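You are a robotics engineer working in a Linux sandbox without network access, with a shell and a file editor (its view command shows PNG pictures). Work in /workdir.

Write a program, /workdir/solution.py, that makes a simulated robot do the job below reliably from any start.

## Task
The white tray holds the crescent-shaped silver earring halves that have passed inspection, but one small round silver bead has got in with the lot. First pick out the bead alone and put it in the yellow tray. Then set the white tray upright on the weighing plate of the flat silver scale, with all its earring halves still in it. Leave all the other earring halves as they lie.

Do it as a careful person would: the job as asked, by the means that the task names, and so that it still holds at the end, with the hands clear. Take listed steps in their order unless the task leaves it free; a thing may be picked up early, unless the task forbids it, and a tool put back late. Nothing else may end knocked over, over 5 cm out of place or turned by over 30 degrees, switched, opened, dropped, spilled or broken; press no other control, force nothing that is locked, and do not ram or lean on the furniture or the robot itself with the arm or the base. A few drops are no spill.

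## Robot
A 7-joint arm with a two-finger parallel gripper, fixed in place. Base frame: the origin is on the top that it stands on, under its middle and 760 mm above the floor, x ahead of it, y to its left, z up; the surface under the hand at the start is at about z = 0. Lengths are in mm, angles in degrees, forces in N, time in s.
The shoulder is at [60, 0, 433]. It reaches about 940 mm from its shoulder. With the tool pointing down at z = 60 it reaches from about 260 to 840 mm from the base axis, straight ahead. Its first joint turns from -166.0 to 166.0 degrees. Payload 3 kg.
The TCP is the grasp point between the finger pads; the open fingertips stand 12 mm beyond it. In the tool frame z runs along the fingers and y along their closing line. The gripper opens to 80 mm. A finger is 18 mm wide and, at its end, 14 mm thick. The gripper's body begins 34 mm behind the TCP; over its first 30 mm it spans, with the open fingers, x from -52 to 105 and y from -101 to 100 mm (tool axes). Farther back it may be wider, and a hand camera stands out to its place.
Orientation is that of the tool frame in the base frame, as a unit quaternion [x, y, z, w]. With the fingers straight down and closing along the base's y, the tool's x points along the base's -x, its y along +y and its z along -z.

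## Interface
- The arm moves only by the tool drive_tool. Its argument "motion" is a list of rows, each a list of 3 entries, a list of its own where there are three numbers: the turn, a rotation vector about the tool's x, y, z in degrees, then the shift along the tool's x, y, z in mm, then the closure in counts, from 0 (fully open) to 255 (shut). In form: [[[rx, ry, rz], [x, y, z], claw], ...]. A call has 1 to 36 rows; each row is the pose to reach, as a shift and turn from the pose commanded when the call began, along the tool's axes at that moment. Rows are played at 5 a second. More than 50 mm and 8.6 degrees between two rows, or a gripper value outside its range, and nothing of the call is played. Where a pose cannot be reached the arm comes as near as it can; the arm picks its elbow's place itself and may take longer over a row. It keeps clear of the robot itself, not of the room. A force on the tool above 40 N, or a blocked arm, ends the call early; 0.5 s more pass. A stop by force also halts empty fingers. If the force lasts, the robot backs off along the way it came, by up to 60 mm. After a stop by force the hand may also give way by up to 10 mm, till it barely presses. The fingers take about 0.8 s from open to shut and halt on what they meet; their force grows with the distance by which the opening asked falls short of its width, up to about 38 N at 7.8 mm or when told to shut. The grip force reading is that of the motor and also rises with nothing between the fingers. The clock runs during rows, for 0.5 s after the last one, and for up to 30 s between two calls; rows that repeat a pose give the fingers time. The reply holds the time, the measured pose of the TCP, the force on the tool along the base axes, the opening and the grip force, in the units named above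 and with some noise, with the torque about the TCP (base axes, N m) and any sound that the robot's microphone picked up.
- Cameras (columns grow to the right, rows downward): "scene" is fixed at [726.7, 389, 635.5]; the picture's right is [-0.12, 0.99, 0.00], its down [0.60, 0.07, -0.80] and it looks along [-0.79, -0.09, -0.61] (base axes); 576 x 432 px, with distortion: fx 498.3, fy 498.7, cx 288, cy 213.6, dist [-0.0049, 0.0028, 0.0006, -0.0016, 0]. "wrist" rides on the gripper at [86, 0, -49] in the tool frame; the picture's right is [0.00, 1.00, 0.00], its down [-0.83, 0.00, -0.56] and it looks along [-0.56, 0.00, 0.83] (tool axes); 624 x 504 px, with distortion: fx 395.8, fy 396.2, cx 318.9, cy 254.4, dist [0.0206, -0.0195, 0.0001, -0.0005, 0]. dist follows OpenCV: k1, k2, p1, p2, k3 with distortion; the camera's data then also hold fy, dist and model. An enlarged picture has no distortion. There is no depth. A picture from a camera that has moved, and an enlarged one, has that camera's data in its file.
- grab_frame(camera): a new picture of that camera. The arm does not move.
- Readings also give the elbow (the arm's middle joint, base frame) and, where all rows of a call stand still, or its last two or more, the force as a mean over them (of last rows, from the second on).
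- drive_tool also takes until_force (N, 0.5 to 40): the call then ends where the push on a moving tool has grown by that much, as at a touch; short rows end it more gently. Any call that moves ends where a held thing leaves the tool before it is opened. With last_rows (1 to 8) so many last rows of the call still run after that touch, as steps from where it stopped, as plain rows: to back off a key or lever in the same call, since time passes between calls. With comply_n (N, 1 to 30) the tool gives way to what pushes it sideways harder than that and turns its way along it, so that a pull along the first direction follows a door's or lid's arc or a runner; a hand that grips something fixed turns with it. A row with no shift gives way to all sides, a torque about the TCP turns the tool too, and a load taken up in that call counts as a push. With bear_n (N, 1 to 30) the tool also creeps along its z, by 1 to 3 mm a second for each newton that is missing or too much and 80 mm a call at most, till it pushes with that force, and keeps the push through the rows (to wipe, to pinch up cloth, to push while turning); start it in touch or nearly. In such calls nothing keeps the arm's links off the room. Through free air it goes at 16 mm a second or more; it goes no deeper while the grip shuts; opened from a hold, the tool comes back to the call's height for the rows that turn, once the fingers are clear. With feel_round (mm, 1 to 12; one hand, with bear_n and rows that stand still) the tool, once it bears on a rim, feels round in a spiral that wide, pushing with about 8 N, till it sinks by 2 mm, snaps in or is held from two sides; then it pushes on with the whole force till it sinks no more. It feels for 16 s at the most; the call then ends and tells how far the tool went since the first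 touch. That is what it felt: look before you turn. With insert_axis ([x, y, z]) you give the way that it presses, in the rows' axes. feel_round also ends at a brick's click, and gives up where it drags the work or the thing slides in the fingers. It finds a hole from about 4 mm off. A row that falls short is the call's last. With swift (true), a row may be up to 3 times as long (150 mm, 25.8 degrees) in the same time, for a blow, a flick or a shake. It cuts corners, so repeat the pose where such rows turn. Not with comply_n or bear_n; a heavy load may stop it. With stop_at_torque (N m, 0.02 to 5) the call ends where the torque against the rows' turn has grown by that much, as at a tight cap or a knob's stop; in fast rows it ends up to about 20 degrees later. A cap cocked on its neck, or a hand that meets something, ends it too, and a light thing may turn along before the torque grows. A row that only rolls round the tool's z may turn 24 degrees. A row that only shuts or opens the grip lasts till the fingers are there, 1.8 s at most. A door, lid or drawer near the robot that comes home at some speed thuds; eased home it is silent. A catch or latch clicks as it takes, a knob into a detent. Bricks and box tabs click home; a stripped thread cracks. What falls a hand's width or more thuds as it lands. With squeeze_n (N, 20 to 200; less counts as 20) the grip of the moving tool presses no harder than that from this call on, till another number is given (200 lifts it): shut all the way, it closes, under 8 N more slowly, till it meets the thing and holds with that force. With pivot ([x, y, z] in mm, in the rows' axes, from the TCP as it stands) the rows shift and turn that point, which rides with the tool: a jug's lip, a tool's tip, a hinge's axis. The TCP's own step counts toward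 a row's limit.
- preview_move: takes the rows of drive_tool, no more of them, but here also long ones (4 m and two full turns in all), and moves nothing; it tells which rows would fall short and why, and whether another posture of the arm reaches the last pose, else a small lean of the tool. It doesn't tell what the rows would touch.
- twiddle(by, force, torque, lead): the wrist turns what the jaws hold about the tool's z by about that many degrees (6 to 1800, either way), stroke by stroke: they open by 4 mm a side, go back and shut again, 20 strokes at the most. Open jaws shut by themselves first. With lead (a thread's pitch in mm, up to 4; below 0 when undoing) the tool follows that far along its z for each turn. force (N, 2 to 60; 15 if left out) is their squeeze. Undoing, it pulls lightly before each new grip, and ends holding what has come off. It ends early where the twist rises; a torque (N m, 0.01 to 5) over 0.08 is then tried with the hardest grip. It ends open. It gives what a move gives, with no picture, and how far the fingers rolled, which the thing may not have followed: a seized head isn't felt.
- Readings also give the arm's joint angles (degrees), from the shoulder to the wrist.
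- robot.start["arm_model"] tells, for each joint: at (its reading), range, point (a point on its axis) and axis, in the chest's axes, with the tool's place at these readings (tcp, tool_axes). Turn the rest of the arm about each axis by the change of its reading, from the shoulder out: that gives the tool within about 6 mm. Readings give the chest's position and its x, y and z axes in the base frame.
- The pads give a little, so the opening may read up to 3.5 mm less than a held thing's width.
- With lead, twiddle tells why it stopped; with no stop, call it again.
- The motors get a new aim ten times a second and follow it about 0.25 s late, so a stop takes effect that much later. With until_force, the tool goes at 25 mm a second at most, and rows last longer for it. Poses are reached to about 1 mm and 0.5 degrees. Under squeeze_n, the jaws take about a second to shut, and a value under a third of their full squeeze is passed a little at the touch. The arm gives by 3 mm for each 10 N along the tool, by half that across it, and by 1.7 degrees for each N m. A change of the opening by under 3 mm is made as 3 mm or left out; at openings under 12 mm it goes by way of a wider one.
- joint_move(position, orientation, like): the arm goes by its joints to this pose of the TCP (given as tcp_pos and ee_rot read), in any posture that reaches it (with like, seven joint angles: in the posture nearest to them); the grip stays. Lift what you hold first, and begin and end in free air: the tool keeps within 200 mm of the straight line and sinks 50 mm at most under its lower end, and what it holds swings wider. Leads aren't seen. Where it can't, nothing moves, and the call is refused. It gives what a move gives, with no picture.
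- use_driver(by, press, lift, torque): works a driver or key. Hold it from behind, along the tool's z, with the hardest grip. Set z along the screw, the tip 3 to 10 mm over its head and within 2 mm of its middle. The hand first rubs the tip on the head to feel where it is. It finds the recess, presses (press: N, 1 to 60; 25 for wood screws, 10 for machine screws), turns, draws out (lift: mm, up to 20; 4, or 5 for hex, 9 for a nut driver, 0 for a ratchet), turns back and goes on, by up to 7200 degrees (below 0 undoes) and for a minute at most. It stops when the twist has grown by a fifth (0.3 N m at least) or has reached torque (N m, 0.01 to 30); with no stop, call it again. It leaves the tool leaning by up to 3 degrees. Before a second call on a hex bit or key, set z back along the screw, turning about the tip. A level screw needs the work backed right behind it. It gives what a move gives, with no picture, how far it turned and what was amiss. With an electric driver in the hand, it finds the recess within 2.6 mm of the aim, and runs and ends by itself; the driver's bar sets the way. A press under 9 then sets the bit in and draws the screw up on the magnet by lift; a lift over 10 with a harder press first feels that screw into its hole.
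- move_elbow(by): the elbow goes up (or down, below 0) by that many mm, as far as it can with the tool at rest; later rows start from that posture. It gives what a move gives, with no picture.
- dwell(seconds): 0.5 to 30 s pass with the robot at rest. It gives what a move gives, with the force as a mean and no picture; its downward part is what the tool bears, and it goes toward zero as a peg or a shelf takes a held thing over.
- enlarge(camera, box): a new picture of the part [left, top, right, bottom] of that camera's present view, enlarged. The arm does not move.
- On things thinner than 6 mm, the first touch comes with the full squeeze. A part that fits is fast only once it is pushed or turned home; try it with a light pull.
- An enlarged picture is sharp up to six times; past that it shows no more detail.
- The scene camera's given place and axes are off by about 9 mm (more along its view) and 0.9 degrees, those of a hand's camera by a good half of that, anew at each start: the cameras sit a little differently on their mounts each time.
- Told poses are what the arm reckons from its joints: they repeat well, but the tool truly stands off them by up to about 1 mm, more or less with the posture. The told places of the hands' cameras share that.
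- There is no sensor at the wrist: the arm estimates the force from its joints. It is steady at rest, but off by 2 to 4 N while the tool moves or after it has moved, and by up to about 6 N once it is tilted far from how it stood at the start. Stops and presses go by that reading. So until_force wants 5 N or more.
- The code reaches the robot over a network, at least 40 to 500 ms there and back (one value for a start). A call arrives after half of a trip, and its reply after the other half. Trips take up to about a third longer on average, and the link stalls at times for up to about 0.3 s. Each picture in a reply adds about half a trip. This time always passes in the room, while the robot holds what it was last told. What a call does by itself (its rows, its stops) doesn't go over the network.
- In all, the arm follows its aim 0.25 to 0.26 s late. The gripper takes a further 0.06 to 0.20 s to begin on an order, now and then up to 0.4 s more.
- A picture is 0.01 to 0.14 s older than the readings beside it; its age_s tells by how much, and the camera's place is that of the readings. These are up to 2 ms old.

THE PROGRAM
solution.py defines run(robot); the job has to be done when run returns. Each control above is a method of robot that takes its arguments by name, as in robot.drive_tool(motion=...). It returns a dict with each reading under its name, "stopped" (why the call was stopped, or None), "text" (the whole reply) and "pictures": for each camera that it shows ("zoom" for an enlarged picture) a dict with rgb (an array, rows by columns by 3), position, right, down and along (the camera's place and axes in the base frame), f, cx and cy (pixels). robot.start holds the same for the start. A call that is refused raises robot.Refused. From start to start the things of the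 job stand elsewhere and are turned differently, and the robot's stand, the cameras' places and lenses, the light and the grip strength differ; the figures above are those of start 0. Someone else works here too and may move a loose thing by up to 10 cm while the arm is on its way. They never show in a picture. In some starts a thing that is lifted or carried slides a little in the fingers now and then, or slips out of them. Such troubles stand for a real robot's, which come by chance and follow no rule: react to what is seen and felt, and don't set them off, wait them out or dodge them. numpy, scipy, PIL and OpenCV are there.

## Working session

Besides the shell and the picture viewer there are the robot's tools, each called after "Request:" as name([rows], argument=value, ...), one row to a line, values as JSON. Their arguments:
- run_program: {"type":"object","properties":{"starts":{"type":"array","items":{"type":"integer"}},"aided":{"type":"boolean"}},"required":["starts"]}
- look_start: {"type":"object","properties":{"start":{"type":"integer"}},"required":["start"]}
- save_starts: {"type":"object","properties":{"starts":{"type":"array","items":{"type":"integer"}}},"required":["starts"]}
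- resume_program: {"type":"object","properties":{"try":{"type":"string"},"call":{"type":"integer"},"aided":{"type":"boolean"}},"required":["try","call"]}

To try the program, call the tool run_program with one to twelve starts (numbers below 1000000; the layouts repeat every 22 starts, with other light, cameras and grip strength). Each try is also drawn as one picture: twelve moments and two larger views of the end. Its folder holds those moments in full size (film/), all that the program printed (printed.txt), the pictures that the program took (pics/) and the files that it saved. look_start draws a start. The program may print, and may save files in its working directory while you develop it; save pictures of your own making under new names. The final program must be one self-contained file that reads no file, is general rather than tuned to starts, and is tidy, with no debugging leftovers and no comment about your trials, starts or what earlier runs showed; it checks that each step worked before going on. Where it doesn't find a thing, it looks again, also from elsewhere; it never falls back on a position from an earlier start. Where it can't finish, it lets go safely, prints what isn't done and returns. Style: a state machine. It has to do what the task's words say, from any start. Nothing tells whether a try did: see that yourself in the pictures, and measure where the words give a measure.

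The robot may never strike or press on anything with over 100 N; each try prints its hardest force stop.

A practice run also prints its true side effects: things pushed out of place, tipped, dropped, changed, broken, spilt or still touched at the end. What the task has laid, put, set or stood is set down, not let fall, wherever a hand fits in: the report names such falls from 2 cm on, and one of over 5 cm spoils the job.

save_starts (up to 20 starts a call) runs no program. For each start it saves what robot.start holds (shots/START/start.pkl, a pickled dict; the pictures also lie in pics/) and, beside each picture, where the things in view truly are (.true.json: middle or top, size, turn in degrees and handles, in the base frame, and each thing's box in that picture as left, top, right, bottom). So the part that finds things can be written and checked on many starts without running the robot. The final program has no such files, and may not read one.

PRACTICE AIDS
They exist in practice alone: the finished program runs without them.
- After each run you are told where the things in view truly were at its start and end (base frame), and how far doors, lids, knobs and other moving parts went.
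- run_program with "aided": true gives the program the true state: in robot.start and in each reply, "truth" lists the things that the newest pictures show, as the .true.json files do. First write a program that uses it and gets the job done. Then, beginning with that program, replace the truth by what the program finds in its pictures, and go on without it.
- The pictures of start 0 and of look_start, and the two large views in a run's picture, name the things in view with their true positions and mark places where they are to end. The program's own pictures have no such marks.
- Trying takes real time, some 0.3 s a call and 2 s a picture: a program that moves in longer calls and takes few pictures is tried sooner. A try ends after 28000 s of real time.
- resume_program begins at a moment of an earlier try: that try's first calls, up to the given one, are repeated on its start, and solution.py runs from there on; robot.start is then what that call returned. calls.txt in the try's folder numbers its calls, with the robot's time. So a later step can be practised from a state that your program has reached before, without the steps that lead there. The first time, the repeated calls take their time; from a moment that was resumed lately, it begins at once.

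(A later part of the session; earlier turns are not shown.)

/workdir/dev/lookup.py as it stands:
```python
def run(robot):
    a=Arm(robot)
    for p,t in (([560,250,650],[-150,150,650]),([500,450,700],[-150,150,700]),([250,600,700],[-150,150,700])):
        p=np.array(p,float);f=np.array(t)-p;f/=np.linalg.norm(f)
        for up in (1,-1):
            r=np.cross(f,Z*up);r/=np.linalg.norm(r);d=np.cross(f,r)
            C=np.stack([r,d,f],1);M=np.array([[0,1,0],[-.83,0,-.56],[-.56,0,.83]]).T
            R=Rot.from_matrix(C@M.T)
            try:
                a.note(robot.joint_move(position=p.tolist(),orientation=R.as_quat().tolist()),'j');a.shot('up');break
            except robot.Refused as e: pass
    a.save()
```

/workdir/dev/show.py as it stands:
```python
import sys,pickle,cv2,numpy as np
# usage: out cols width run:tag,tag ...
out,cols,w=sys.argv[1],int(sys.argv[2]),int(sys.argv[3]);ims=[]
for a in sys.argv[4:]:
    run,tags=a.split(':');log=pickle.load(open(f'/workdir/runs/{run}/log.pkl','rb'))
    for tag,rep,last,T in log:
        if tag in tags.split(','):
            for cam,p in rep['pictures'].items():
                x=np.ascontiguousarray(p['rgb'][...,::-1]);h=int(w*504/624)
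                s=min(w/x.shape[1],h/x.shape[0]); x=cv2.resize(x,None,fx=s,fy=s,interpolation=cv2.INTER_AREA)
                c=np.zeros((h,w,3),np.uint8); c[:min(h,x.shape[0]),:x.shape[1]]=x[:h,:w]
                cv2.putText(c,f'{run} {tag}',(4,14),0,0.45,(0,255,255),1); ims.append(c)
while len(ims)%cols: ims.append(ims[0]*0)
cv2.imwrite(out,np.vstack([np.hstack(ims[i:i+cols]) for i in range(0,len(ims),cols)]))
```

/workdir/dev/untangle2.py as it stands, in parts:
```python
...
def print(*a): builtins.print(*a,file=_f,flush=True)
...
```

View /tmp/a.png

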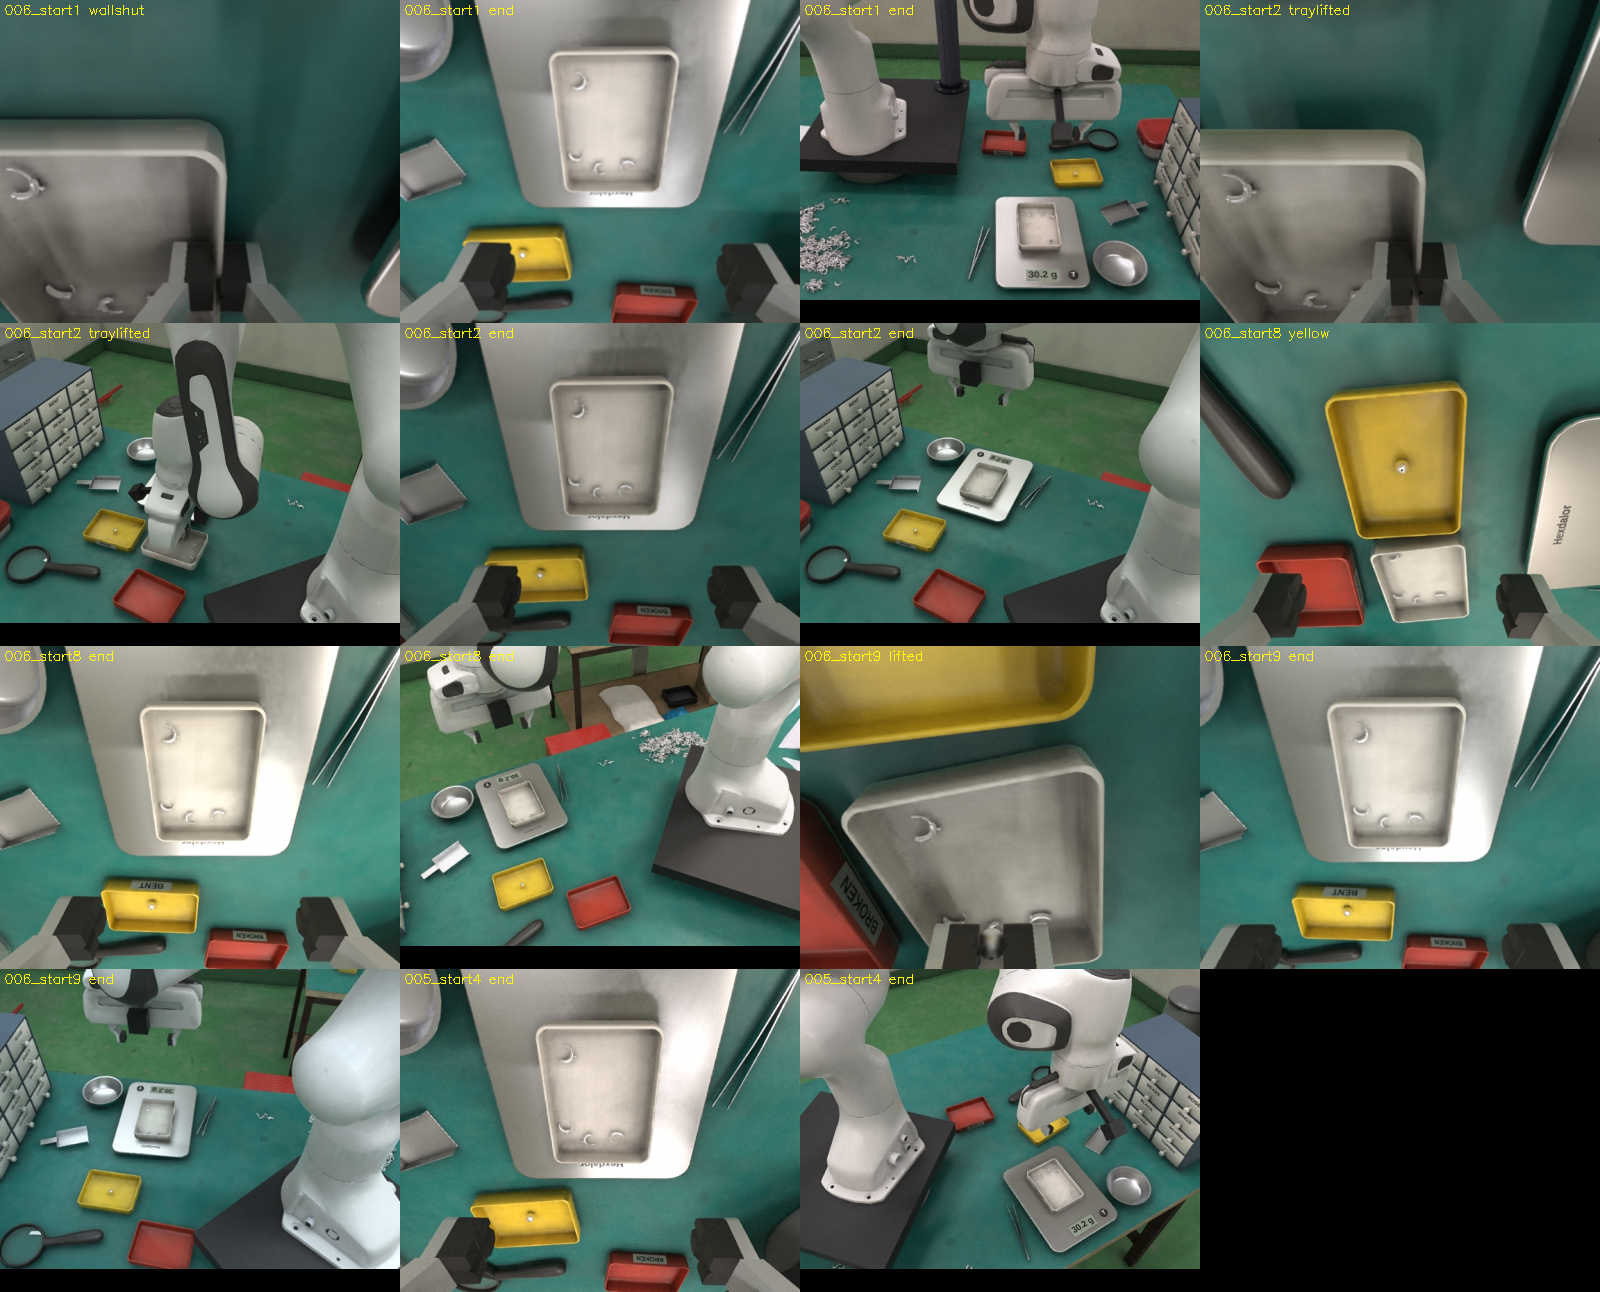

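```bash
cd /workdir; python3 dev/show.py /tmp/a.png 4 470 005_start0:v2z 005_start4:v2z 005_start5:v2z 006_start1:v2z 006_start2:v2z 006_start3:v2z 006_start7:v2z 006_start8:v2z 006_start9:v2z,yellowz 006_start26:v2z,yellowz
```

```text
(no output)
```

View /tmp/a.png

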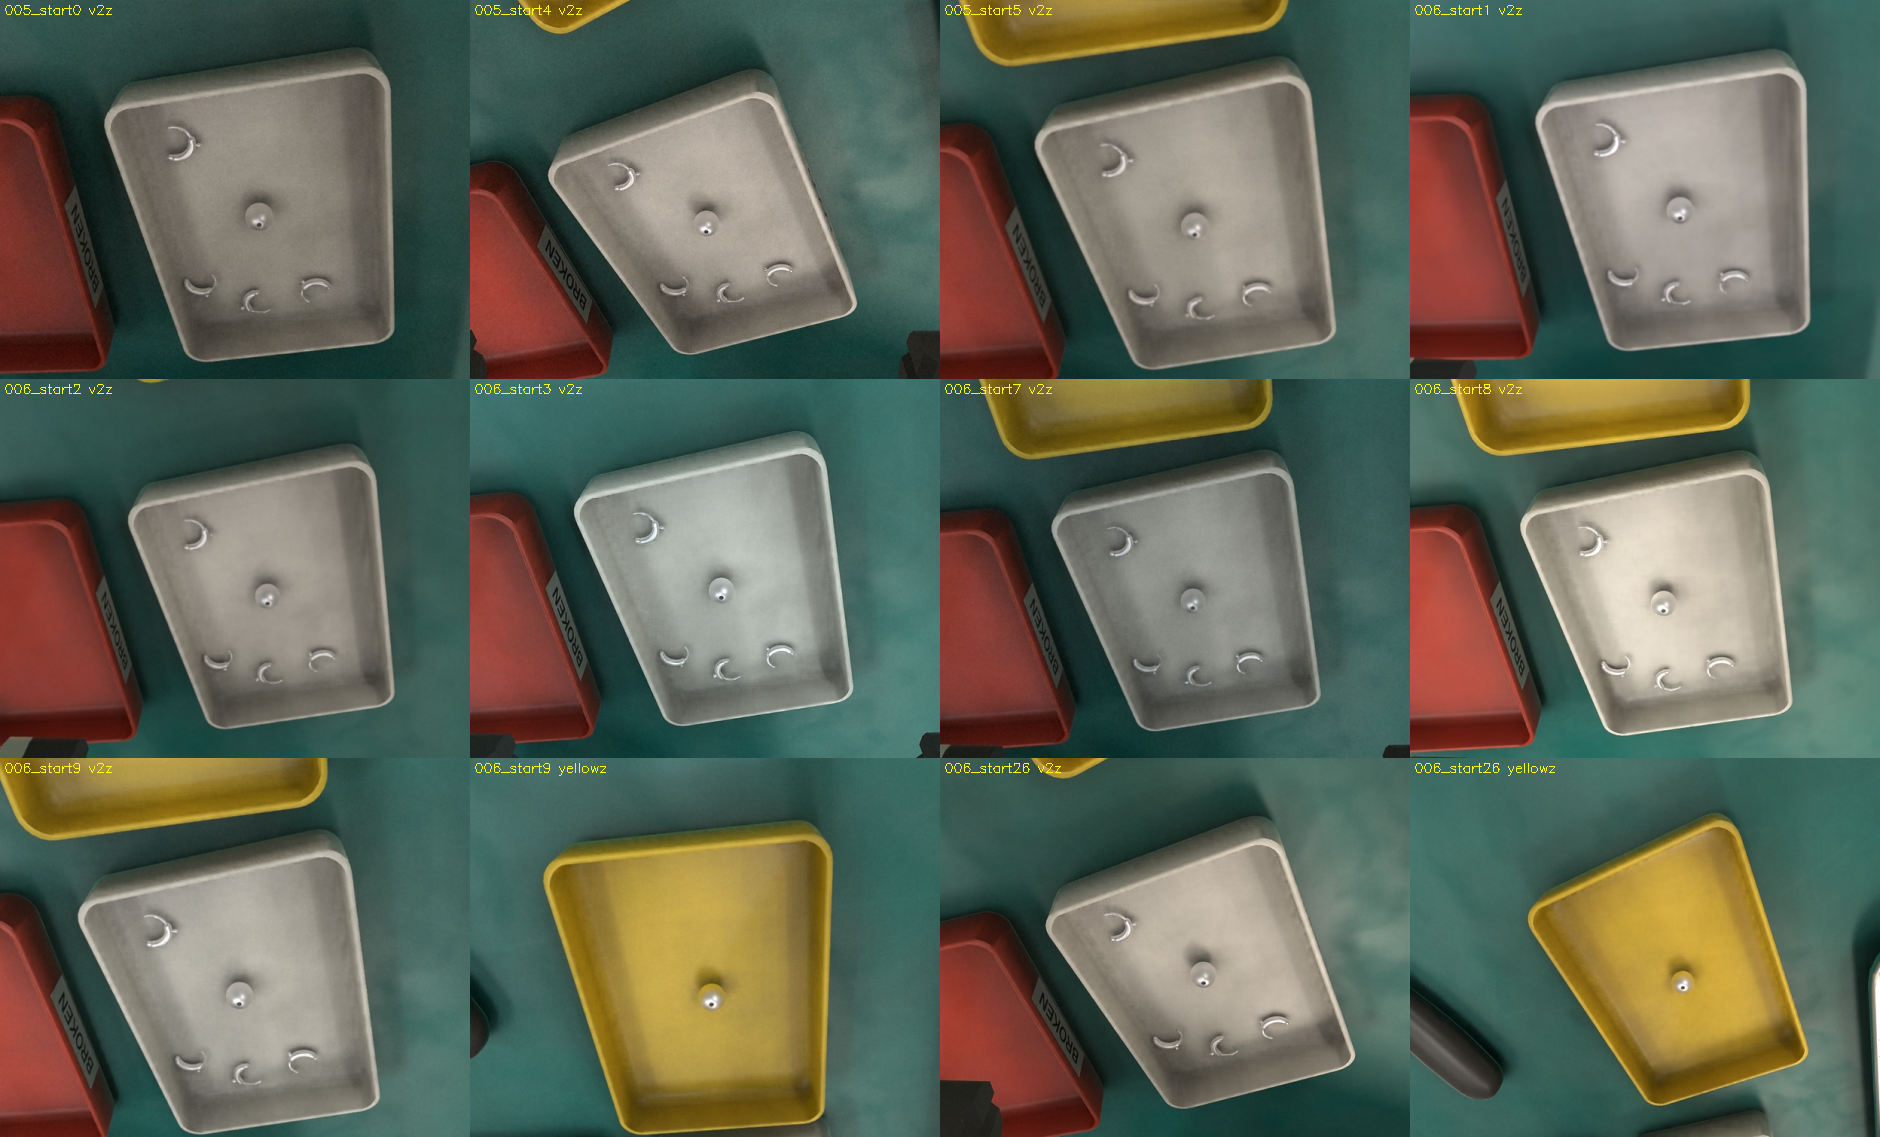

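```bash
mkdir -p /workdir/src; cd /workdir; cat > src/a_geometry.py <<'E'
"""Move the bead from the white tray to the yellow one, then set the white tray on the scale.

Lengths are in mm, angles in degrees, forces in N. A heading is the direction, seen from
above, of the tool's x axis, which is the side of the hand that carries the camera.
"""
import cv2
import numpy as np
from scipy.optimize import least_squares
from scipy.spatial.transform import Rotation

UP = np.array([0.0, 0.0, 1.0])
FLAT = np.array([1.0, 1.0, 0.0])
SHOULDER = np.array([60.0, 0.0, 0.0])

# The things: outlines are (length, width, corner radius).
TRAY = (110.0, 80.0, 7.0)
TRAY_HEIGHT, TRAY_FLOOR, TRAY_WALL = 20.0, 4.0, 2.5
TRAY_INSIDE = (TRAY[0] - 2 * TRAY_WALL, TRAY[1] - 2 * TRAY_WALL, TRAY[2] - TRAY_WALL)
SCALE = (220.0, 170.0, 20.0)
SCALE_HEIGHT = 18.0
PAN, PAN_SHIFT = (140.0, 146.0, 0.0), 18.0
TARE_BUTTON = np.array([85.0, 55.0, 0.0])
BEAD_RADIUS = 4.5


# ---------------------------------------------------------------- geometry

def wrap(angle, period=360.0):
    return (angle + period / 2) % period - period / 2


def unit(heading):
    return np.array([np.cos(np.radians(heading)), np.sin(np.radians(heading)), 0.0])


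def bearing(vector):
    return np.degrees(np.arctan2(vector[1], vector[0]))


def turn(rotation_vector):
    return Rotation.from_rotvec(rotation_vector, degrees=True).as_matrix()


def gap(a, b):
    """Distance between two points as seen from above."""
    return np.linalg.norm((a - b) * FLAT)


def outside(shape, points):
    """Signed distance of points, in the shape's own axes, from a rounded rectangle."""
    length, width, radius = shape
    over = np.abs(points[..., :2]) - [length / 2 - radius, width / 2 - radius]
    return np.linalg.norm(np.maximum(over, 0), axis=-1) + np.minimum(over.max(-1), 0) - radius


def outline(shape, step):
    """Points round a rounded rectangle and their outward normals."""
    length, width, radius = shape
    points, normals = [], []
    for side in range(4):
        normal, along = unit(90 * side), unit(90 * side + 90)
        out, half = (length / 2, width / 2) if side % 2 == 0 else (width / 2, length / 2)
        half -= radius
        for offset in np.linspace(-half, half, int(2 * half / step) + 2):
            points.append(normal * out + along * offset)
            normals.append(normal)
        for angle in np.linspace(0, 90, int(1.6 * radius / step) + 2)[1:-1]:
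            normals.append(unit(90 * side + angle))
            points.append(normal * (out - radius) + along * half + normals[-1] * radius)
    return np.array(points), np.array(normals)


def grid(half_x, half_y, step):
    """A level grid of points round the origin; rows go along y, columns along x."""
    xs, ys = (np.arange(-round(half / step), round(half / step) + 1) * step
              for half in (half_x, half_y))
    x, y = np.meshgrid(xs, ys)
    return np.stack([x, y, np.zeros_like(x)], -1)


class Pose:
    """A place and axes. For a tray or the scale: the middle of its foot, x along its length."""

    def __init__(self, origin, axes=np.eye(3)):
        self.origin, self.axes = np.array(origin, float), np.array(axes, float)

    @property
    def heading(self):
        return bearing(self.axes[:, 0])

    @property
    def tilt(self):
        return np.degrees(np.arccos(min(1.0, abs(self.axes[2, 2]))))

    def world(self, points):
        return self.origin + np.asarray(points) @ self.axes.T

    def local(self, points):
        return (np.asarray(points) - self.origin) @ self.axes

    def moved(self, shift=(0, 0, 0), rotation=(0, 0, 0)):
        """This pose shifted along and turned about its own axes."""
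        return Pose(self.world(shift), self.axes @ turn(rotation))

    def facing(self, heading):
        """This pose or its half turn, whichever points nearer to the heading."""
        return self if abs(wrap(self.heading - heading)) <= 90 else self.moved(rotation=180 * UP)


def level(origin, heading):
    return Pose(origin, turn(heading * UP))

E
cat > src/b_vision.py <<'E'

# ---------------------------------------------------------------- vision

class View:
    """A picture with its camera; mount corrects the camera's told place and axes."""

    def __init__(self, picture, mount=np.zeros(6)):
        axes = np.column_stack([picture[key] for key in ("right", "down", "along")])
        self.told = Pose(picture["position"], axes)
        self.camera = self.told.moved(mount[:3], mount[3:])
        self.focus = np.array([picture["f"], picture.get("fy", picture["f"])])
        self.middle = np.array([picture["cx"], picture["cy"]])
        self.dist = picture.get("dist", np.zeros(5))
        self.rgb = picture["rgb"].astype(np.float32)
        self.shade = np.log(self.rgb.mean(2) + 10)

    def project(self, points):
        seen = self.camera.local(points)
        x, y = np.moveaxis(seen[..., :2] / np.maximum(seen[..., 2:], 1e-3), -1, 0)
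        k1, k2, p1, p2, k3 = self.dist
        r2 = np.minimum(x * x + y * y, 2.0)
        gain = 1 + r2 * (k1 + r2 * (k2 + r2 * k3))
        bent = [x * gain + 2 * p1 * x * y + p2 * (r2 + 2 * x * x),
                y * gain + 2 * p2 * x * y + p1 * (r2 + 2 * y * y)]
        pixels = np.stack(bent, -1) * self.focus + self.middle
        return np.where((r2 < 2.0)[..., None], pixels, -1e3)

    def sample(self, image, points):
        """The image's values at a 2D array of points in space; NaN outside the picture."""
        pixels = self.project(points).astype(np.float32)
        return cv2.remap(image, pixels, None, cv2.INTER_LINEAR,
                         borderMode=cv2.BORDER_CONSTANT, borderValue=(np.nan,) * 4)

    def share(self, colour):
        """How much, from 0 to 1, each pixel is of the colour: silver takes in white too."""
        red, green, blue = np.moveaxis(cv2.GaussianBlur(self.rgb, (0, 0), 0.7), -1, 0)
        total = red + green + blue + 1
        teal, yellow = (green - red) / total, (green - blue) / total

        def ramp(value, none, full):
            return np.clip((value - none) / (full - none), 0, 1)

        if colour == "yellow":
            return ramp(yellow, 0.08, 0.14) * ramp(teal, 0.04, 0.01) * ramp(teal, -0.22, -0.16)
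        if colour == "mat":
            return ramp(teal, 0.04, 0.08) * ramp(yellow, 0.13, 0.09)
        return ramp(abs(teal), 0.08, 0.04) * ramp(yellow, 0.11, 0.07) * ramp(total, 120, 190)


def best_match(maps, templates, plane, step, headings):
    """Slide and turn templates over maps of a plane; gives the best score and its pose."""
    best, pose = -np.inf, None
    for heading in headings:
        score = sum(cv2.filter2D(image, -1, template, borderType=cv2.BORDER_CONSTANT)
                    for image, template in zip(maps, templates(heading)))
        _, peak, _, (column, row) = cv2.minMaxLoc(score)
        if peak > best:
            shift = [column - score.shape[1] // 2, row - score.shape[0] // 2, 0]
            best, pose = peak, plane.moved(np.array(shift) * step, heading * UP)
    return best, pose


def find_by_colour(view, colour, shape, height, around, reach):
    """Find a patch of a colour and outline that stands on the mat; gives (score, pose)."""
    step, band = shape[0] / 40, 22.0
    points = around * FLAT + grid(reach, reach, step) + 0.6 * height * UP
    own, mat = (np.nan_to_num(view.sample(view.share(name), points)) for name in (colour, "mat"))
    half = np.hypot(*shape[:2]) / 2 + band
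    cells = grid(half, half, step)

    def templates(heading):
        distance = outside(shape, cells @ turn(heading * UP))
        core, ring = distance < 0, (distance > 8) & (distance < band)
        core, ring = core / core.sum(), ring / ring.sum()
        return np.float32(0.75 * core - 0.75 * ring), np.float32(0.25 * ring)

    return best_match((own, mat), templates, Pose(around * FLAT), step, range(0, 180, 6))


def find_by_rim(view, plane, reach, headings):
    """Find a tray that stands on the plane by its bright rim; gives (score, pose)."""
    half = np.hypot(*TRAY[:2]) / 2 + 2
    points = plane.world(grid(reach + half, reach + half, 1.0) + TRAY_HEIGHT * UP)
    shade = cv2.GaussianBlur(view.sample(view.shade, points), (0, 0), 0.7)
    slope_y, slope_x = np.nan_to_num(np.gradient(shade))
    strength = np.hypot(slope_x, slope_y) + 0.02
    cells = grid(half, half, 1.0)

    def templates(heading):
        distance = outside(TRAY, cells @ turn(heading * UP))
        inner = np.maximum(0, 1 - abs(distance + TRAY_WALL))
        weight = (inner - 0.5 * np.maximum(0, 1 - abs(distance))) / (1.5 * inner.sum())
        return [np.float32(weight * normal) for normal in np.gradient(distance)[::-1]]

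    maps = np.float32(slope_x / strength), np.float32(slope_y / strength)
    return best_match(maps, templates, plane, 1.0, headings)


def edge_rays(view, image, pose, shape, height, search, least):
    """Rays, in the camera's axes, to where the image rises outward across an outline."""
    points, normals = outline(shape, shape[0] / 40)
    offsets = np.arange(-search - 1.5, search + 1.6, 0.25)
    across = (points + height * UP)[:, None] + normals[:, None] * offsets[:, None]
    along = np.cross(UP, normals)[:, None]
    profile = np.mean([view.sample(image, pose.world(across + along * k)) for k in (-1, 0, 1)], 0)
    kernel = np.float32([[-1, -2, -3, -3, -2, 0, 2, 3, 3, 2, 1]]) / 11
    rise = np.nan_to_num(cv2.filter2D(profile, -1, kernel))[:, 5:-5]
    rows, peak = np.arange(len(rise)), rise[:, 1:-1].argmax(1) + 1
    before, top, after = (rise[rows, peak + k] for k in (-1, 0, 1))
    clear = (top > least) & (top >= before) & (top >= after)
    exact = offsets[peak + 5] + 0.125 * (after - before) / np.maximum(2 * top - before - after, 1e-6)
    edges = points + height * UP + normals * exact[:, None]
    return view.camera.local(pose.world(edges[clear])), len(points)


def edge_errors(camera, rays, pose, shape, height):
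    """How far the rays pass the outline of a thing at this pose."""
    eye, rays = pose.local(camera.origin), rays @ camera.axes.T @ pose.axes
    return outside(shape, eye + rays * ((height - eye[2]) / rays[:, 2:]))


def fit_outline(view, image, pose, shape, height, searches, least, free):
    """Fit a pose to an outline's edges; free lists which of its six values may change.

    Gives the share of the outline that agrees, the pose and the rays to the edges.
    """
    for search in searches:
        rays, count = edge_rays(view, image, pose, shape, height, search, least)
        if len(rays) < 12:
            return 0.0, pose, rays

        def trial(values, start=pose):
            change = np.zeros(6)
            change[free] = values
            return start.moved(change[:3], change[3:])

        def errors(values):
            return np.append(edge_errors(view.camera, rays, trial(values), shape, height),
                             0.01 * values)

        fit = least_squares(errors, np.zeros(len(free)), loss="cauchy", f_scale=0.2 * search)
        pose = trial(fit.x)
    agree = abs(fit.fun[:len(rays)]) < 0.4 * search
    return agree.sum() / count, pose, rays[agree]


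SLIDING, LIFTED, LOOSE = [0, 1, 5], [0, 1, 2, 5], [0, 1, 2, 3, 4, 5]


def fit_tray(view, pose, free=SLIDING):
    return fit_outline(view, view.shade, pose, TRAY_INSIDE, TRAY_HEIGHT, (4, 2, 1.25), 0.02, free)


def fit_scale(view, pose):
    return fit_outline(view, -view.share("silver"), pose, SCALE, SCALE_HEIGHT, (14, 6, 3), 0.2,
                       SLIDING)

E
cat > dev/t_scene.py <<'E'
import pickle,json,glob,time,sys
exec(open('/workdir/src/a_geometry.py').read()+open('/workdir/src/b_vision.py').read())
for d in sorted(glob.glob('/workdir/shots/*'),key=lambda s:int(s.split('/')[-1])):
    s=pickle.load(open(d+'/start.pkl','rb'));T={t['name']:t for t in json.load(open(glob.glob(d+'/pics/*scene.true.json')[0]))['things']}
    v=View(s['pictures']['scene']);o=[];t=time.time()
    for n,col,sh,h in(('good parts tray','silver',TRAY,20),('bent parts tray','yellow',TRAY,20),('bench scale pan','silver',SCALE,18)):
        sc,p=find_by_colour(v,col,sh,h,np.array([200.,0,0]),750)
        tr=T[n];c=np.array(tr.get('centre',tr.get('top')));e=gap(c,p.origin)
        o.append(f"{sc:.2f} {e:4.0f} {wrap(p.heading-tr['yaw'],90):4.0f}{'!!' if e>40 else '  '}")
    print(d.split('/')[-1].rjust(3),*o,f'{time.time()-t:.1f}')
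E
python3 dev/t_scene.py | paste - -
```

```text
  0 0.89   16   -3   0.96   18    2   0.95    3   -2   2.1	  1 0.90   13   -3   0.96   15    1   0.95   10   -2   2.1
  2 0.98    6    0   0.99    5   -2   0.93   23    1   2.2	  3 0.97   34    0   1.00   31    2   0.93   34    1   2.2
  4 0.97   16    0   1.00   19    1   0.98   10   -5   2.3	  5 0.95   25    0   0.92   25   -1   0.89   17    1   2.2
  6 0.90   20    0   0.91   17   -1   0.93   50    1!! 2.1	  7 0.92    7    0   0.96    6   -1   0.93    9   -5   2.1
  8 0.96    6    0   0.98    6   -1   0.92   19   -5   2.4	  9 0.97   16    0   0.98   17   -1   0.95   35    1   2.2
 10 0.94    9    0   0.96   11   -1   0.92   10    1   2.1	 11 0.85  349  -12!! 0.85   41   -1!! 0.99   34    1   2.2
 12 0.95    9    0   0.97   12   -1   0.92   23    1   2.2	 13 0.97   18    0   0.98   21   -1   0.95   46    1!! 2.2
 14 0.91   25    0   0.95   32   -1   0.97   28    1   2.3	 15 0.94   17    0   0.96   14   -1   0.91   15   -5   2.2
 16 0.96   27    0   0.97   22   -1   0.93   39    1   2.2	 17 0.96   16    0   0.97   20   -1   0.94   15    1   2.2
 18 0.96   11    0   0.98   17   -1   0.95   20    1   2.2	 19 0.95   20    0   0.90   16   -1   0.82   36    1   2.3
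 20 0.96   26    0   0.98   25   -1   0.94   54    1!! 2.3	 21 0.92   15    0   0.95   17   -1   0.94   41    1!! 2.2
 22 0.98    9   -3   1.00    4    2   0.78   19   -2   2.3	 23 0.98   17   -3   1.00   12    1   0.94   21   -2   2.3
 24 0.99   14    0   1.00   10   -2   0.83   29    1   2.3	 25 0.95   22    0   0.94   23    2   0.92   51    1!! 2.3
 26 0.98   15    0   1.00   13    1   0.93   13    1   2.2	 27 0.95   19    0   0.98   23   -1   0.93   22   -5   2.3
 28 0.94   22    0   0.92   18   -1   0.80   34    1   2.2	 29 0.93    8    0   0.96    6   -1   0.89    8   -5   2.3
 30 0.96    9    0   0.97   10   -1   0.75   16    1   2.3	 31 0.96   15    0   0.98   14   -1   0.94   41   -5!! 2.2
 32 0.95   17    0   0.96   13   -1   0.92   28   -5   2.3	 33 0.95   10    0   0.98   12   -1   0.92   13   -5   2.3
 34 0.84   25    0   0.88   32   -1   0.98   19    1   2.4	 35 0.96   15    0   0.97   16   -1   0.79    2    1   2.3
 36 0.91    8    0   0.95   16   -1   0.97   15    1   2.3	 37 0.96   15    0   0.97   14   -1   0.91   28   -5   2.3
 38 0.94    3    0   0.96    4   -1   0.87   12   -5   2.3	 39 0.94   23    0   0.92   18   -1   0.88   20    1   2.2
 44 0.96   16   -3   0.95   16   -4   0.95   48   -2!! 2.3	 45 0.99   16    3   1.00   14    1   0.84   17    4   2.3
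 48 0.91   35    0   0.94   35    1   0.99   29    1   2.3	 66 0.98    4   -3   1.00    6    2   0.87   21   -2   2.2
 67 0.97   21   -3   0.97   11    1   0.89   18    4   2.4	 70 0.93   16    0   0.93   13    1   0.99   20    1   2.3
 88 0.98   22   -3   0.99   21    2   0.90    3   -2   2.2	 89 0.89    5   -3   0.93    6    1   0.85   14   -2   2.2
 92 0.94   10    0   0.99   16    1   0.94   20    1   2.4	110 0.97   11    3   0.98   11    2   0.88   10   -2   2.3
111 0.95    7   -3   0.98   11    1   0.91   15   -2   2.2	114 0.96    7    0   0.94    7    1   0.98   21    1   2.2
132 0.98    3   -3   1.00    4    2   0.89   20   -2   2.2	133 0.99   16   -3   1.00    9    1   0.94   29   -2   2.2
136 0.97   16    0   1.00   15    1   0.82   15    1   2.3	154 0.99   17   -3   0.99   12   -4   0.90    5   -2   2.4
155 0.85  338   -3!! 0.91    9    1   0.97   19   -2   2.4	158 0.98   16    0   0.99   15    1   0.94   32   -5   2.3
176 0.99   11   -3   1.00   11    2   0.95   30   -2   2.3	177 0.98    5   -3   1.00    6    1   0.81   14   -2   2.1
```

```bash
cd /workdir; cat > dev/lib.py <<'E'
import pickle,json,glob,time,sys
exec(open('/workdir/src/a_geometry.py').read()+open('/workdir/src/b_vision.py').read())
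RUNS='005_start0 005_start4 005_start5 006_start1 006_start2 006_start3 006_start6 006_start7 006_start8 006_start9 006_start10 006_start11 006_start12 006_start26'.split()
def load(run):
    out={}
    for tag,rep,last,T in pickle.load(open(f'/workdir/runs/{run}/log.pkl','rb')):
        for cam,p in rep['pictures'].items():
            if cam!='scene': out.setdefault(tag,[]).append((p,T,last,rep.get('truth')))
    return out
def tpose(T,n):
    t=T[n]
    if 'top' in t: return level(np.array(t['top'])*FLAT,t['yaw'])
    return level(np.array(t['centre'])-10*UP,t['yaw'])
W,Y,S='good parts tray','bent parts tray','bench scale pan'
def diff(p,q): return f"({p.origin[0]-q.origin[0]:5.1f},{p.origin[1]-q.origin[1]:5.1f},{p.origin[2]-q.origin[2]:4.1f},{wrap(p.heading-q.heading,90):4.1f})"
def draw(view,items,name=None):
    im=np.ascontiguousarray(view.rgb[...,::-1].astype(np.uint8))
    for pts,col in items:
        for u,v in view.project(pts): cv2.circle(im,(int(round(u*8)),int(round(v*8))),8,col,-1,cv2.LINE_AA,3)
    if name: cv2.imwrite(name,im)
    return im
E
cat > dev/t_fit.py <<'E'
exec(open('/workdir/dev/lib.py').read())
for run in RUNS:
    L=load(run);o=[run[4:].ljust(7)]
    for tag,n,col in(('over',W,'silver'),('v1z',W,'silver'),('v2z',W,'silver'),('yellowz',Y,'yellow'),('endz',W,None)):
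        if tag not in L: continue
        p,T,last,_=L[tag][0];v=View(p);q=tpose(T,n);t=time.time()
        sc,a=find_by_rim(v,Pose(q.origin+[20,-15,0]),120,range(0,180,3));t=time.time()-t
        ag,b,rays=fit_tray(v,a,LIFTED)
        e=edge_errors(v.camera,rays,b,TRAY_INSIDE,20) if len(rays) else np.array([9])
        o.append(f"{tag} {sc:.2f} {ag:.2f} {diff(b,q)} {e.std():.2f}")
    print(*o,f'{t:.1f}')
E
python3 dev/t_fit.py
```

```text
start0  over 0.51 0.70 ( -0.1, -8.4,10.6, 0.1) 0.13 v1z 0.42 0.93 (  6.9, -1.5, 9.9, 0.0) 0.13 v2z 0.43 0.60 (  3.1,  0.1, 3.4, 0.0) 0.15 yellowz 0.38 0.49 (-10.0,-18.0, 0.7,-0.3) 0.14 endz 0.31 0.94 (  6.4, -1.5, 9.6, 0.2) 0.17 0.9
start4  over 0.78 0.91 ( 91.3,-117.3, 0.9, 5.2) 0.16 v1z 0.77 0.94 (  2.3, -4.3, 1.9,-0.0) 0.12 v2z 0.68 0.93 (  4.6,  2.6, 0.5, 0.1) 0.14 yellowz 0.70 0.93 (  4.6,  3.7, 0.5, 0.2) 0.13 endz 0.58 0.93 (  3.9, -2.2, 0.4, 0.0) 0.17 1.0
start5  over 0.37 0.43 (  2.0, 17.7, 1.5,-0.1) 0.16 v1z 0.40 0.50 (  4.1, -1.9,10.6, 0.1) 0.11 v2z 0.37 0.53 (  1.0, 21.5, 2.5, 0.1) 0.17 yellowz 0.36 0.43 (-23.2, -3.6, 3.0, 0.3) 0.15 endz 0.31 0.52 (  1.2, -2.7, 2.4, 0.3) 0.10 1.0
start1  over 0.63 0.78 ( -6.6,  0.4,-0.7, 0.4) 0.14 v1z 0.78 0.94 (  2.3, -4.4, 1.9, 0.3) 0.20 v2z 0.75 0.93 (  5.3,  3.0, 1.2, 0.3) 0.15 yellowz 0.77 0.90 (  5.1,  2.4, 1.1, 0.7) 0.13 endz 0.68 0.93 (  2.7, -4.2, 1.2, 0.3) 0.12 1.0
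start2  over 0.67 0.91 (-73.1, 79.1,-2.2,-7.1) 0.10 v1z 0.36 0.43 (-25.1, -0.5,-3.8,-0.1) 0.13 v2z 0.36 0.45 (-20.8, -4.9,-3.6,-0.1) 0.11 yellowz 0.36 0.46 (-19.4, -3.1,-0.5,-0.1) 0.12 endz 0.50 0.93 ( -4.4, -0.9,-3.3, 0.3) 0.12 1.0
start3  over 0.54 0.94 (141.3,138.8, 0.2,-1.8) 0.19 v1z 0.63 0.93 (  4.7, -0.5,-0.3,-0.1) 0.17 v2z 0.41 0.45 (-20.3,  3.1,-0.9,-0.1) 0.13 yellowz 0.36 0.93 (  0.8,  4.2,-1.0, 0.1) 0.10 endz 0.56 0.93 (  4.2,  0.0,-0.8,-0.2) 0.11 1.0
start6  over 0.64 0.95 ( 82.6, 91.3,-2.5,-5.0) 0.17 v1z 0.40 0.94 (  1.0, -2.5,-1.6,-0.0) 0.14 v2z 0.37 0.49 (-16.5,  1.2,-0.9,-0.1) 0.13 yellowz 0.31 0.41 (  7.8,-17.6, 4.1,-0.1) 0.09 1.0
start7  over 0.60 0.94 ( 88.9, 92.3,-3.3,-5.2) 0.16 v1z 0.35 0.43 (  1.8,-16.8,-1.7,-0.1) 0.14 v2z 0.34 0.43 ( -3.2,-21.5,-3.9,-0.1) 0.11 endz 0.52 0.94 ( -1.7,  4.6,-3.5,-0.2) 0.18 0.9
start8  over 0.80 0.93 (  3.9,  2.7, 0.0,-0.0) 0.14 v1z 0.63 0.93 ( -1.0,  4.4,-0.1,-0.1) 0.14 v2z 0.39 0.93 ( -4.1, -0.5,-1.5,-0.1) 0.17 yellowz 0.41 0.93 ( -4.4, -1.0,-1.4,-0.1) 0.17 endz 0.52 0.93 ( -2.1,  3.9,-0.9,-0.1) 0.16 0.9
start9  over 0.38 0.93 ( 88.6, 85.4,12.7,-5.3) 0.16 v1z 0.40 0.71 ( -3.0,  1.4,-4.3,-0.2) 0.16 v2z 0.38 0.56 (-11.7,  6.7,-0.0,-0.1) 0.12 yellowz 0.36 0.54 ( -8.0,  7.2, 2.9,-0.1) 0.11 endz 0.34 0.62 (  0.3,  3.9,-1.7,-0.1) 0.14 1.0
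start10 over 0.48 0.83 ( -3.3,-10.5,-6.2,-0.3) 0.15 v1z 0.38 0.46 (  8.7, 12.0, 5.4,-0.3) 0.11 v2z 0.35 0.51 ( 11.5,  8.5, 0.8,-0.3) 0.12 yellowz 0.38 0.70 ( 13.7, 11.7, 0.8,-0.2) 0.10 endz 0.35 0.93 (  9.4, -4.9,-5.8,-0.3) 0.22 1.0
start11 over 0.78 0.94 ( 81.0, 88.6,-2.4,-5.4) 0.17 v1z 0.79 0.93 (  0.3, -4.7, 1.1,-0.4) 0.11 v2z 0.78 0.88 (  3.7, -0.6, 0.4,-0.3) 0.21 yellowz 0.80 0.93 (  3.6, -0.8, 0.9,-0.3) 0.21 endz 0.55 0.93 (  0.8, -5.1, 0.7,-0.7) 0.23 0.9
start12 over 0.72 0.93 ( 81.6, 87.8, 0.6,-4.6) 0.19 v1z 0.84 0.94 (  4.5, -3.1, 1.9, 0.3) 0.15 v2z 0.78 0.95 (  3.6,  4.1, 1.0, 0.4) 0.13 yellowz 0.67 0.94 (  2.8,  4.2, 1.5, 0.4) 0.14 endz 0.61 0.91 (  4.1, -3.2, 1.5, 0.1) 0.16 1.0
start26 over 0.82 0.95 ( 97.0,-109.9, 3.2, 5.2) 0.14 v1z 0.77 0.94 ( -4.9,  0.9, 3.2,-0.0) 0.12 v2z 0.81 0.93 ( -2.3, -5.4, 1.8,-0.1) 0.17 yellowz 0.77 0.91 ( -2.1, -5.1, 2.2, 0.0) 0.13 endz 0.58 0.93 ( -5.7,  0.1, 2.3,-0.3) 0.19 1.0
```

```bash
cd /workdir; cat > dev/t_geo.py <<'E'
exec(open('/workdir/dev/lib.py').read())
for run in ['005_start4','006_start1','006_start11','006_start12','006_start26']:
    L=load(run)
    for tag,n in(('v1z',W),('v2z',W),('yellowz',Y)):
        p,T,last,_=L[tag][0];v=View(p);q=tpose(T,n)
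        sc,a=find_by_rim(v,Pose(q.origin),20,q.heading+np.arange(-3,4,3))
        ag,b,rays=fit_tray(v,a,LIFTED)
        ri,_=edge_rays(v,v.shade,b,(105,75,4.5),20,1.5,0.02)
        ro,_=edge_rays(v,-v.shade,b,(110,80,7),20,1.5,0.02)
        def res(x):
            P=b.moved([x[0],x[1],x[2]],[0,0,x[3]])
            return np.r_[edge_errors(v.camera,ri,P,(110-2*x[4],x[7]-2*x[4],x[5]),20),edge_errors(v.camera,ro,P,(110,x[7],x[6]),20)]
        f=least_squares(res,[0,0,0,0,2.5,4.5,7,80],loss='cauchy',f_scale=.2)
        print(run,tag,f.x.round(2),len(ri),len(ro),f.fun.std().round(2))
o=v.sample(v.rgb,b.world(grid(60,45,.15)+20*UP));cv2.imwrite('/tmp/a.png',np.nan_to_num(o)[...,::-1])
E
python3 dev/t_geo.py
```

```text
005_start4 v1z [-7.000e-01  1.510e+00 -2.870e+00  1.000e-02  1.780e+00  6.770e+00
  8.170e+00  7.978e+01] 138 139 0.3
005_start4 v2z [-2.060e+00  7.700e-01 -2.290e+00 -2.000e-02  1.750e+00  6.740e+00
  7.940e+00  8.002e+01] 138 136 0.17
005_start4 yellowz [ 1.250e+00 -6.400e-01 -2.340e+00 -1.000e-02  1.690e+00  6.860e+00
  8.090e+00  7.985e+01] 138 137 0.09
006_start1 v1z [-2.20e-01  1.11e+00 -2.59e+00 -2.00e-02  1.99e+00  6.92e+00  8.31e+00
  8.04e+01] 138 139 0.23
006_start1 v2z [-1.140e+00  1.000e-01 -1.320e+00  3.000e-02  1.890e+00  7.000e+00
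  7.850e+00  7.948e+01] 138 140 0.18
006_start1 yellowz [ 9.500e-01 -1.100e-01 -1.570e+00  2.000e-02  1.840e+00  7.120e+00
  8.190e+00  7.951e+01] 138 139 0.23
006_start11 v1z [-3.000e-01  9.400e-01 -2.180e+00  2.000e-02  1.960e+00  6.640e+00
  8.180e+00  7.983e+01] 138 140 0.19
006_start11 v2z [-1.380e+00  9.000e-02 -1.790e+00 -5.000e-02  1.950e+00  6.720e+00
  8.290e+00  8.047e+01] 138 140 0.11
006_start11 yellowz [-1.290e+00 -2.000e-02 -2.110e+00 -1.000e-01  1.830e+00  7.000e+00
  8.170e+00  8.033e+01] 138 140 0.08
006_start12 v1z [-1.000e-01  1.170e+00 -2.910e+00  1.000e-02  1.820e+00  6.800e+00
  8.220e+00  8.003e+01] 138 138 0.17
006_start12 v2z [-1.47  0.24 -2.02  0.    1.81  6.73  7.85 79.91] 138 137 0.09
006_start12 yellowz [-1.370e+00  1.300e-01 -2.370e+00 -1.000e-02  1.700e+00  6.970e+00
  8.020e+00  7.994e+01] 138 138 0.06
006_start26 v1z [-7.700e-01  1.460e+00 -2.780e+00  1.000e-02  1.780e+00  6.770e+00
  8.240e+00  7.976e+01] 138 138 0.33
006_start26 v2z [-2.180e+00  6.900e-01 -2.430e+00  4.000e-02  1.730e+00  6.790e+00
  7.680e+00  8.013e+01] 138 137 0.11
006_start26 yellowz [ 1.26e+00 -4.50e-01 -2.33e+00  4.00e-02  1.69e+00  6.89e+00  7.96e+00
  7.99e+01] 133 136 0.13[ WARN:0@1.629] global loadsave.cpp:1063 imwrite_ Unsupported depth image for selected encoder is fallbacked to CV_8U.
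```

```bash
cd /workdir; python3 - <<'E'
s=open('src/a_geometry.py').read()
s=s.replace("TRAY = (110.0, 80.0, 7.0)","TRAY = (110.0, 80.0, 8.2)").replace("20.0, 4.0, 2.5","20.0, 4.0, 1.8")
open('src/a_geometry.py','w').write(s)
s=open('src/b_vision.py').read()
i=s.index('def find_by_rim');j=s.index('def edge_rays')
s=s[:i]+'''def find_by_rim(view, colour, plane, reach, headings):
    """Find a tray that stands on the plane by its bright rim; gives (score, pose)."""
    half = np.hypot(*TRAY[:2]) / 2 + 2
    points = plane.world(grid(reach + half, reach + half, 1.0) + TRAY_HEIGHT * UP)
    shade = cv2.GaussianBlur(view.sample(view.shade, points), (0, 0), 0.7)
    slope_y, slope_x = np.nan_to_num(np.gradient(shade))
    own = cv2.dilate(np.nan_to_num(view.sample(view.share(colour), points)), np.ones((3, 3)))
    gain = own / (np.hypot(slope_x, slope_y) + 0.02)
    cells = grid(half, half, 1.0)

    def templates(heading):
        distance = outside(TRAY, cells @ turn(heading * UP))
        inner, outer = (np.maximum(0, 1 - abs(distance - at)) for at in (-TRAY_WALL - 0.4, 0.4))
        weight = (inner - 0.5 * outer) / (1.5 * inner.sum())
        return [np.float32(weight * normal) for normal in np.gradient(distance)[::-1]]

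    maps = np.float32(slope_x * gain), np.float32(slope_y * gain)
    return best_match(maps, templates, plane, 1.0, headings)


'''+s[j:]
s=s.replace("(4, 2, 1.25)","(3, 1.5, 1)")
s+='''
def calibrate(sightings):
    """The camera's offset on its mount, from (view, tray pose, rays) of one unmoved tray.

    Gives the mount, the tray's pose and the worst view's mean error.
    """
    first = sightings[-1][1]
    start = level(first.origin * FLAT, first.heading)

    def misses(values):
        tray = start.moved([*values[6:8], 0], values[8] * UP)
        return tray, [edge_errors(view.told.moved(values[:3], values[3:6]), rays, tray,
                                  TRAY_INSIDE, TRAY_HEIGHT) for view, _, rays in sightings]

    def errors(values):
        return np.concatenate(misses(values)[1] + [values[:3] / 5, values[3:6] / 0.3])

    fit = least_squares(errors, np.zeros(9))
    tray, missed = misses(fit.x)
    return fit.x[:6], tray, max(abs(miss).mean() for miss in missed)

'''
open('src/b_vision.py','w').write(s)
E
cat > dev/t_fit.py <<'E'
exec(open('/workdir/dev/lib.py').read())
np.set_printoptions(suppress=True,precision=1)
def sight(v,col,around):
    sc,c=find_by_colour(v,col,TRAY,20,around,250)
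    s,a=max((find_by_rim(v,col,Pose(c.origin+z*UP),25,c.heading+np.arange(-6,7,2)) for z in range(-15,16,5)),key=lambda x:x[0])
    ag,b,rays=fit_tray(v,a,LIFTED);return sc,s,ag,b,rays
M={}
for run in RUNS:
    L=load(run);o=[run[4:].ljust(7)];ss=[];t=time.time()
    for tag in('over','v1z','v2z'):
        p,T,last,_=L[tag][0];v=View(p);q=tpose(T,W)
        sc,s,ag,b,rays=sight(v,'silver',q.origin+[20,-15,0])
        o.append(f"{sc:.2f} {s:.2f} {ag:.2f}|")
        if tag!='over':ss.append((v,b,rays))
    m,tr,err=calibrate(ss);o+=[m,diff(tr,q),f'{err:.2f}'];M[run]=m
    for tag,n,col,z in(('hover',W,'silver',0),('yellowz',Y,'yellow',0),('endz',W,'silver',18)):
        if tag not in L: continue
        p,T,last,_=L[tag][0];v=View(p,m);q=tpose(T,n)
        s,a=find_by_rim(v,col,Pose(q.origin*FLAT+[20,-15,z]),120,range(0,180,3))
        ag,b,rays=fit_tray(v,a,LIFTED);o.append(f"{s:.2f} {ag:.2f} {diff(b,q)}")
    print(*o)
pickle.dump(M,open('/workdir/dev/mounts.pkl','wb'))
E
python3 dev/t_fit.py
```

```text
start0  0.89 0.62 0.74| 0.97 0.78 1.00| 0.97 0.74 1.00| [-0.9  0.5  9.  -0.1  0.   0. ] ( -0.2, -0.8, 0.0, 0.0) 0.07 0.66 0.80 (  0.1, -0.6, 0.6, 0.0) 0.77 1.00 ( -0.1, -0.5, 0.4,-0.2) 0.63 0.99 ( -0.6, -0.9, 0.3, 0.2)
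start4  0.59 0.17 0.38| 0.98 0.74 1.00| 0.97 0.61 0.99| [ 5.4 -0.4 -1.7 -0.1 -0.1 -0.1] ( -0.4,  1.3, 0.0, 0.1) 0.06 0.68 0.82 ( -0.1,  1.5,-0.1, 0.0) 0.79 1.00 (  0.0,  1.5,-0.1, 0.2) 0.64 1.00 (  0.5,  1.5,-0.5, 0.0)
start5  0.62 0.35 0.44| 0.96 0.84 1.00| 0.92 0.86 0.98| [ 0.4 -2.3 10.   0.1  0.3  0.2] (  0.2,  0.2, 0.0, 0.1) 0.07 0.67 0.79 (  0.6,  0.5, 0.5, 0.1) 0.78 0.99 (  0.6,  0.2, 0.5, 0.0) 0.65 1.00 (  0.3,  0.1, 0.5, 0.3)
start1  0.92 0.66 0.79| 0.96 0.75 1.00| 0.99 0.61 0.88| [-4.5  2.3 -0.4  0.2 -0.2 -0.1] ( -0.0,  0.6, 0.0, 0.3) 0.07 0.60 0.74 ( -0.7,  0.7,-0.1, 0.4) 0.82 0.99 ( -0.2,  0.4, 0.1, 0.7) 0.68 0.99 (  0.1,  0.8,-0.1, 0.3)
start2  0.94 0.87 0.99| 0.95 0.78 1.00| 0.98 0.69 1.00| [-3.2  0.1 -7.6  0.1  0.   0. ] (  0.4,  0.0, 0.0,-0.1) 0.05 0.63 0.79 (  0.9,  0.1,-0.3,-0.1) 0.76 1.00 (  0.5,  0.2, 0.0,-0.1) 0.67 1.00 (  0.0, -0.8, 0.2, 0.3)
start3  0.60 0.46 0.53| 0.95 0.83 1.00| 0.98 0.78 1.00| [ 3.4  4.1 -1.6  0.2 -0.  -0. ] ( -0.3, -0.7, 0.0,-0.1) 0.07 0.63 0.79 (  0.1, -0.5, 0.1,-0.0) 0.71 0.99 (  0.2, -0.5, 0.0, 0.2) 0.66 1.00 ( -0.4, -0.2,-0.0,-0.2)
start6  0.89 0.76 0.96| 0.92 0.87 1.00| 0.97 0.80 1.00| [-1.3  3.7 -3.2 -0.  -0.1 -0. ] (  0.2,  0.3, 0.0, 0.0) 0.05 0.68 0.79 (  0.2,  0.2, 0.3, 0.1) 0.80 0.99 ( -0.2,  0.3, 0.3, 0.0)
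start7  0.60 0.50 0.56| 0.93 0.81 1.00| 0.95 0.62 1.00| [ 1.9 -1.  -8.4 -0.   0.1  0.1] ( -0.4, -0.5, 0.0,-0.1) 0.05 0.65 0.80 ( -0.0, -0.8,-0.0,-0.1) 0.62 1.00 ( -0.3,  0.1, 0.5,-0.2)
start8  0.91 0.91 0.99| 0.94 0.86 1.00| 0.96 0.79 0.99| [ 1.9 -2.9 -5.8 -0.1 -0.  -0. ] (  0.0,  0.2, 0.0,-0.0) 0.06 0.67 0.80 ( -0.1,  0.3,-0.1,-0.2) 0.81 1.00 ( -0.1,  0.1,-0.1,-0.1) 0.63 1.00 ( -0.3, -0.2, 0.1,-0.1)
start9  0.62 0.36 0.46| 0.97 0.88 1.00| 0.90 0.82 1.00| [ 5.6 -6.6  9.1 -0.2  0.2  0.1] ( -0.7,  0.2, 0.0,-0.2) 0.07 0.63 0.80 ( -0.5, -0.1, 0.0,-0.3) 0.74 1.00 ( -0.3,  0.1, 0.4,-0.2) 0.56 1.00 ( -0.0,  0.6, 0.1, 0.0)
start10 0.88 0.69 0.84| 0.87 0.86 1.00| 0.92 0.84 1.00| [ 1.7 11.8 -2.  -0.2  0.2  0.1] (  0.4,  0.5, 0.0,-0.3) 0.06 0.65 0.79 (  0.6,  0.2, 0.4,-0.4) 0.77 0.99 (  0.5,  0.5, 0.4,-0.4) 0.60 1.00 (  0.1,  0.4, 0.5,-0.3)
start11 0.57 0.45 0.53| 0.93 0.80 0.99| 0.98 0.70 1.00| [-2.8  2.2  0.1 -0.2  0.1  0.1] ( -0.7, -0.9, 0.0,-0.4) 0.10 0.65 0.79 ( -0.3, -1.2, 0.4,-0.5) 0.82 0.99 ( -0.5, -1.1, 0.5,-0.4) 0.56 1.00 ( -0.1, -0.9,-0.0,-0.7)
start12 0.90 0.71 0.93| 0.93 0.75 1.00| 0.98 0.70 1.00| [ 1.6  3.9  1.3  0.  -0.1 -0.1] ( -0.0, -0.2, 0.0, 0.4) 0.05 0.67 0.79 (  0.0,  0.1, 0.3, 0.3) 0.67 1.00 ( -0.4, -0.0, 0.4, 0.4) 0.62 0.99 ( -0.6, -0.6, 0.1, 0.1)
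start26 0.62 0.16 0.31| 0.96 0.84 1.00| 0.96 0.76 1.00| [-4.1  1.3  1.1 -0.2 -0.1 -0.1] ( -0.2,  0.1, 0.0,-0.0) 0.05 0.63 0.80 ( -0.3, -0.1, 0.3,-0.1) 0.77 0.99 ( -0.0, -0.1, 0.2, 0.1) 0.61 1.00 ( -0.2, -0.5, 0.1,-0.3)
```

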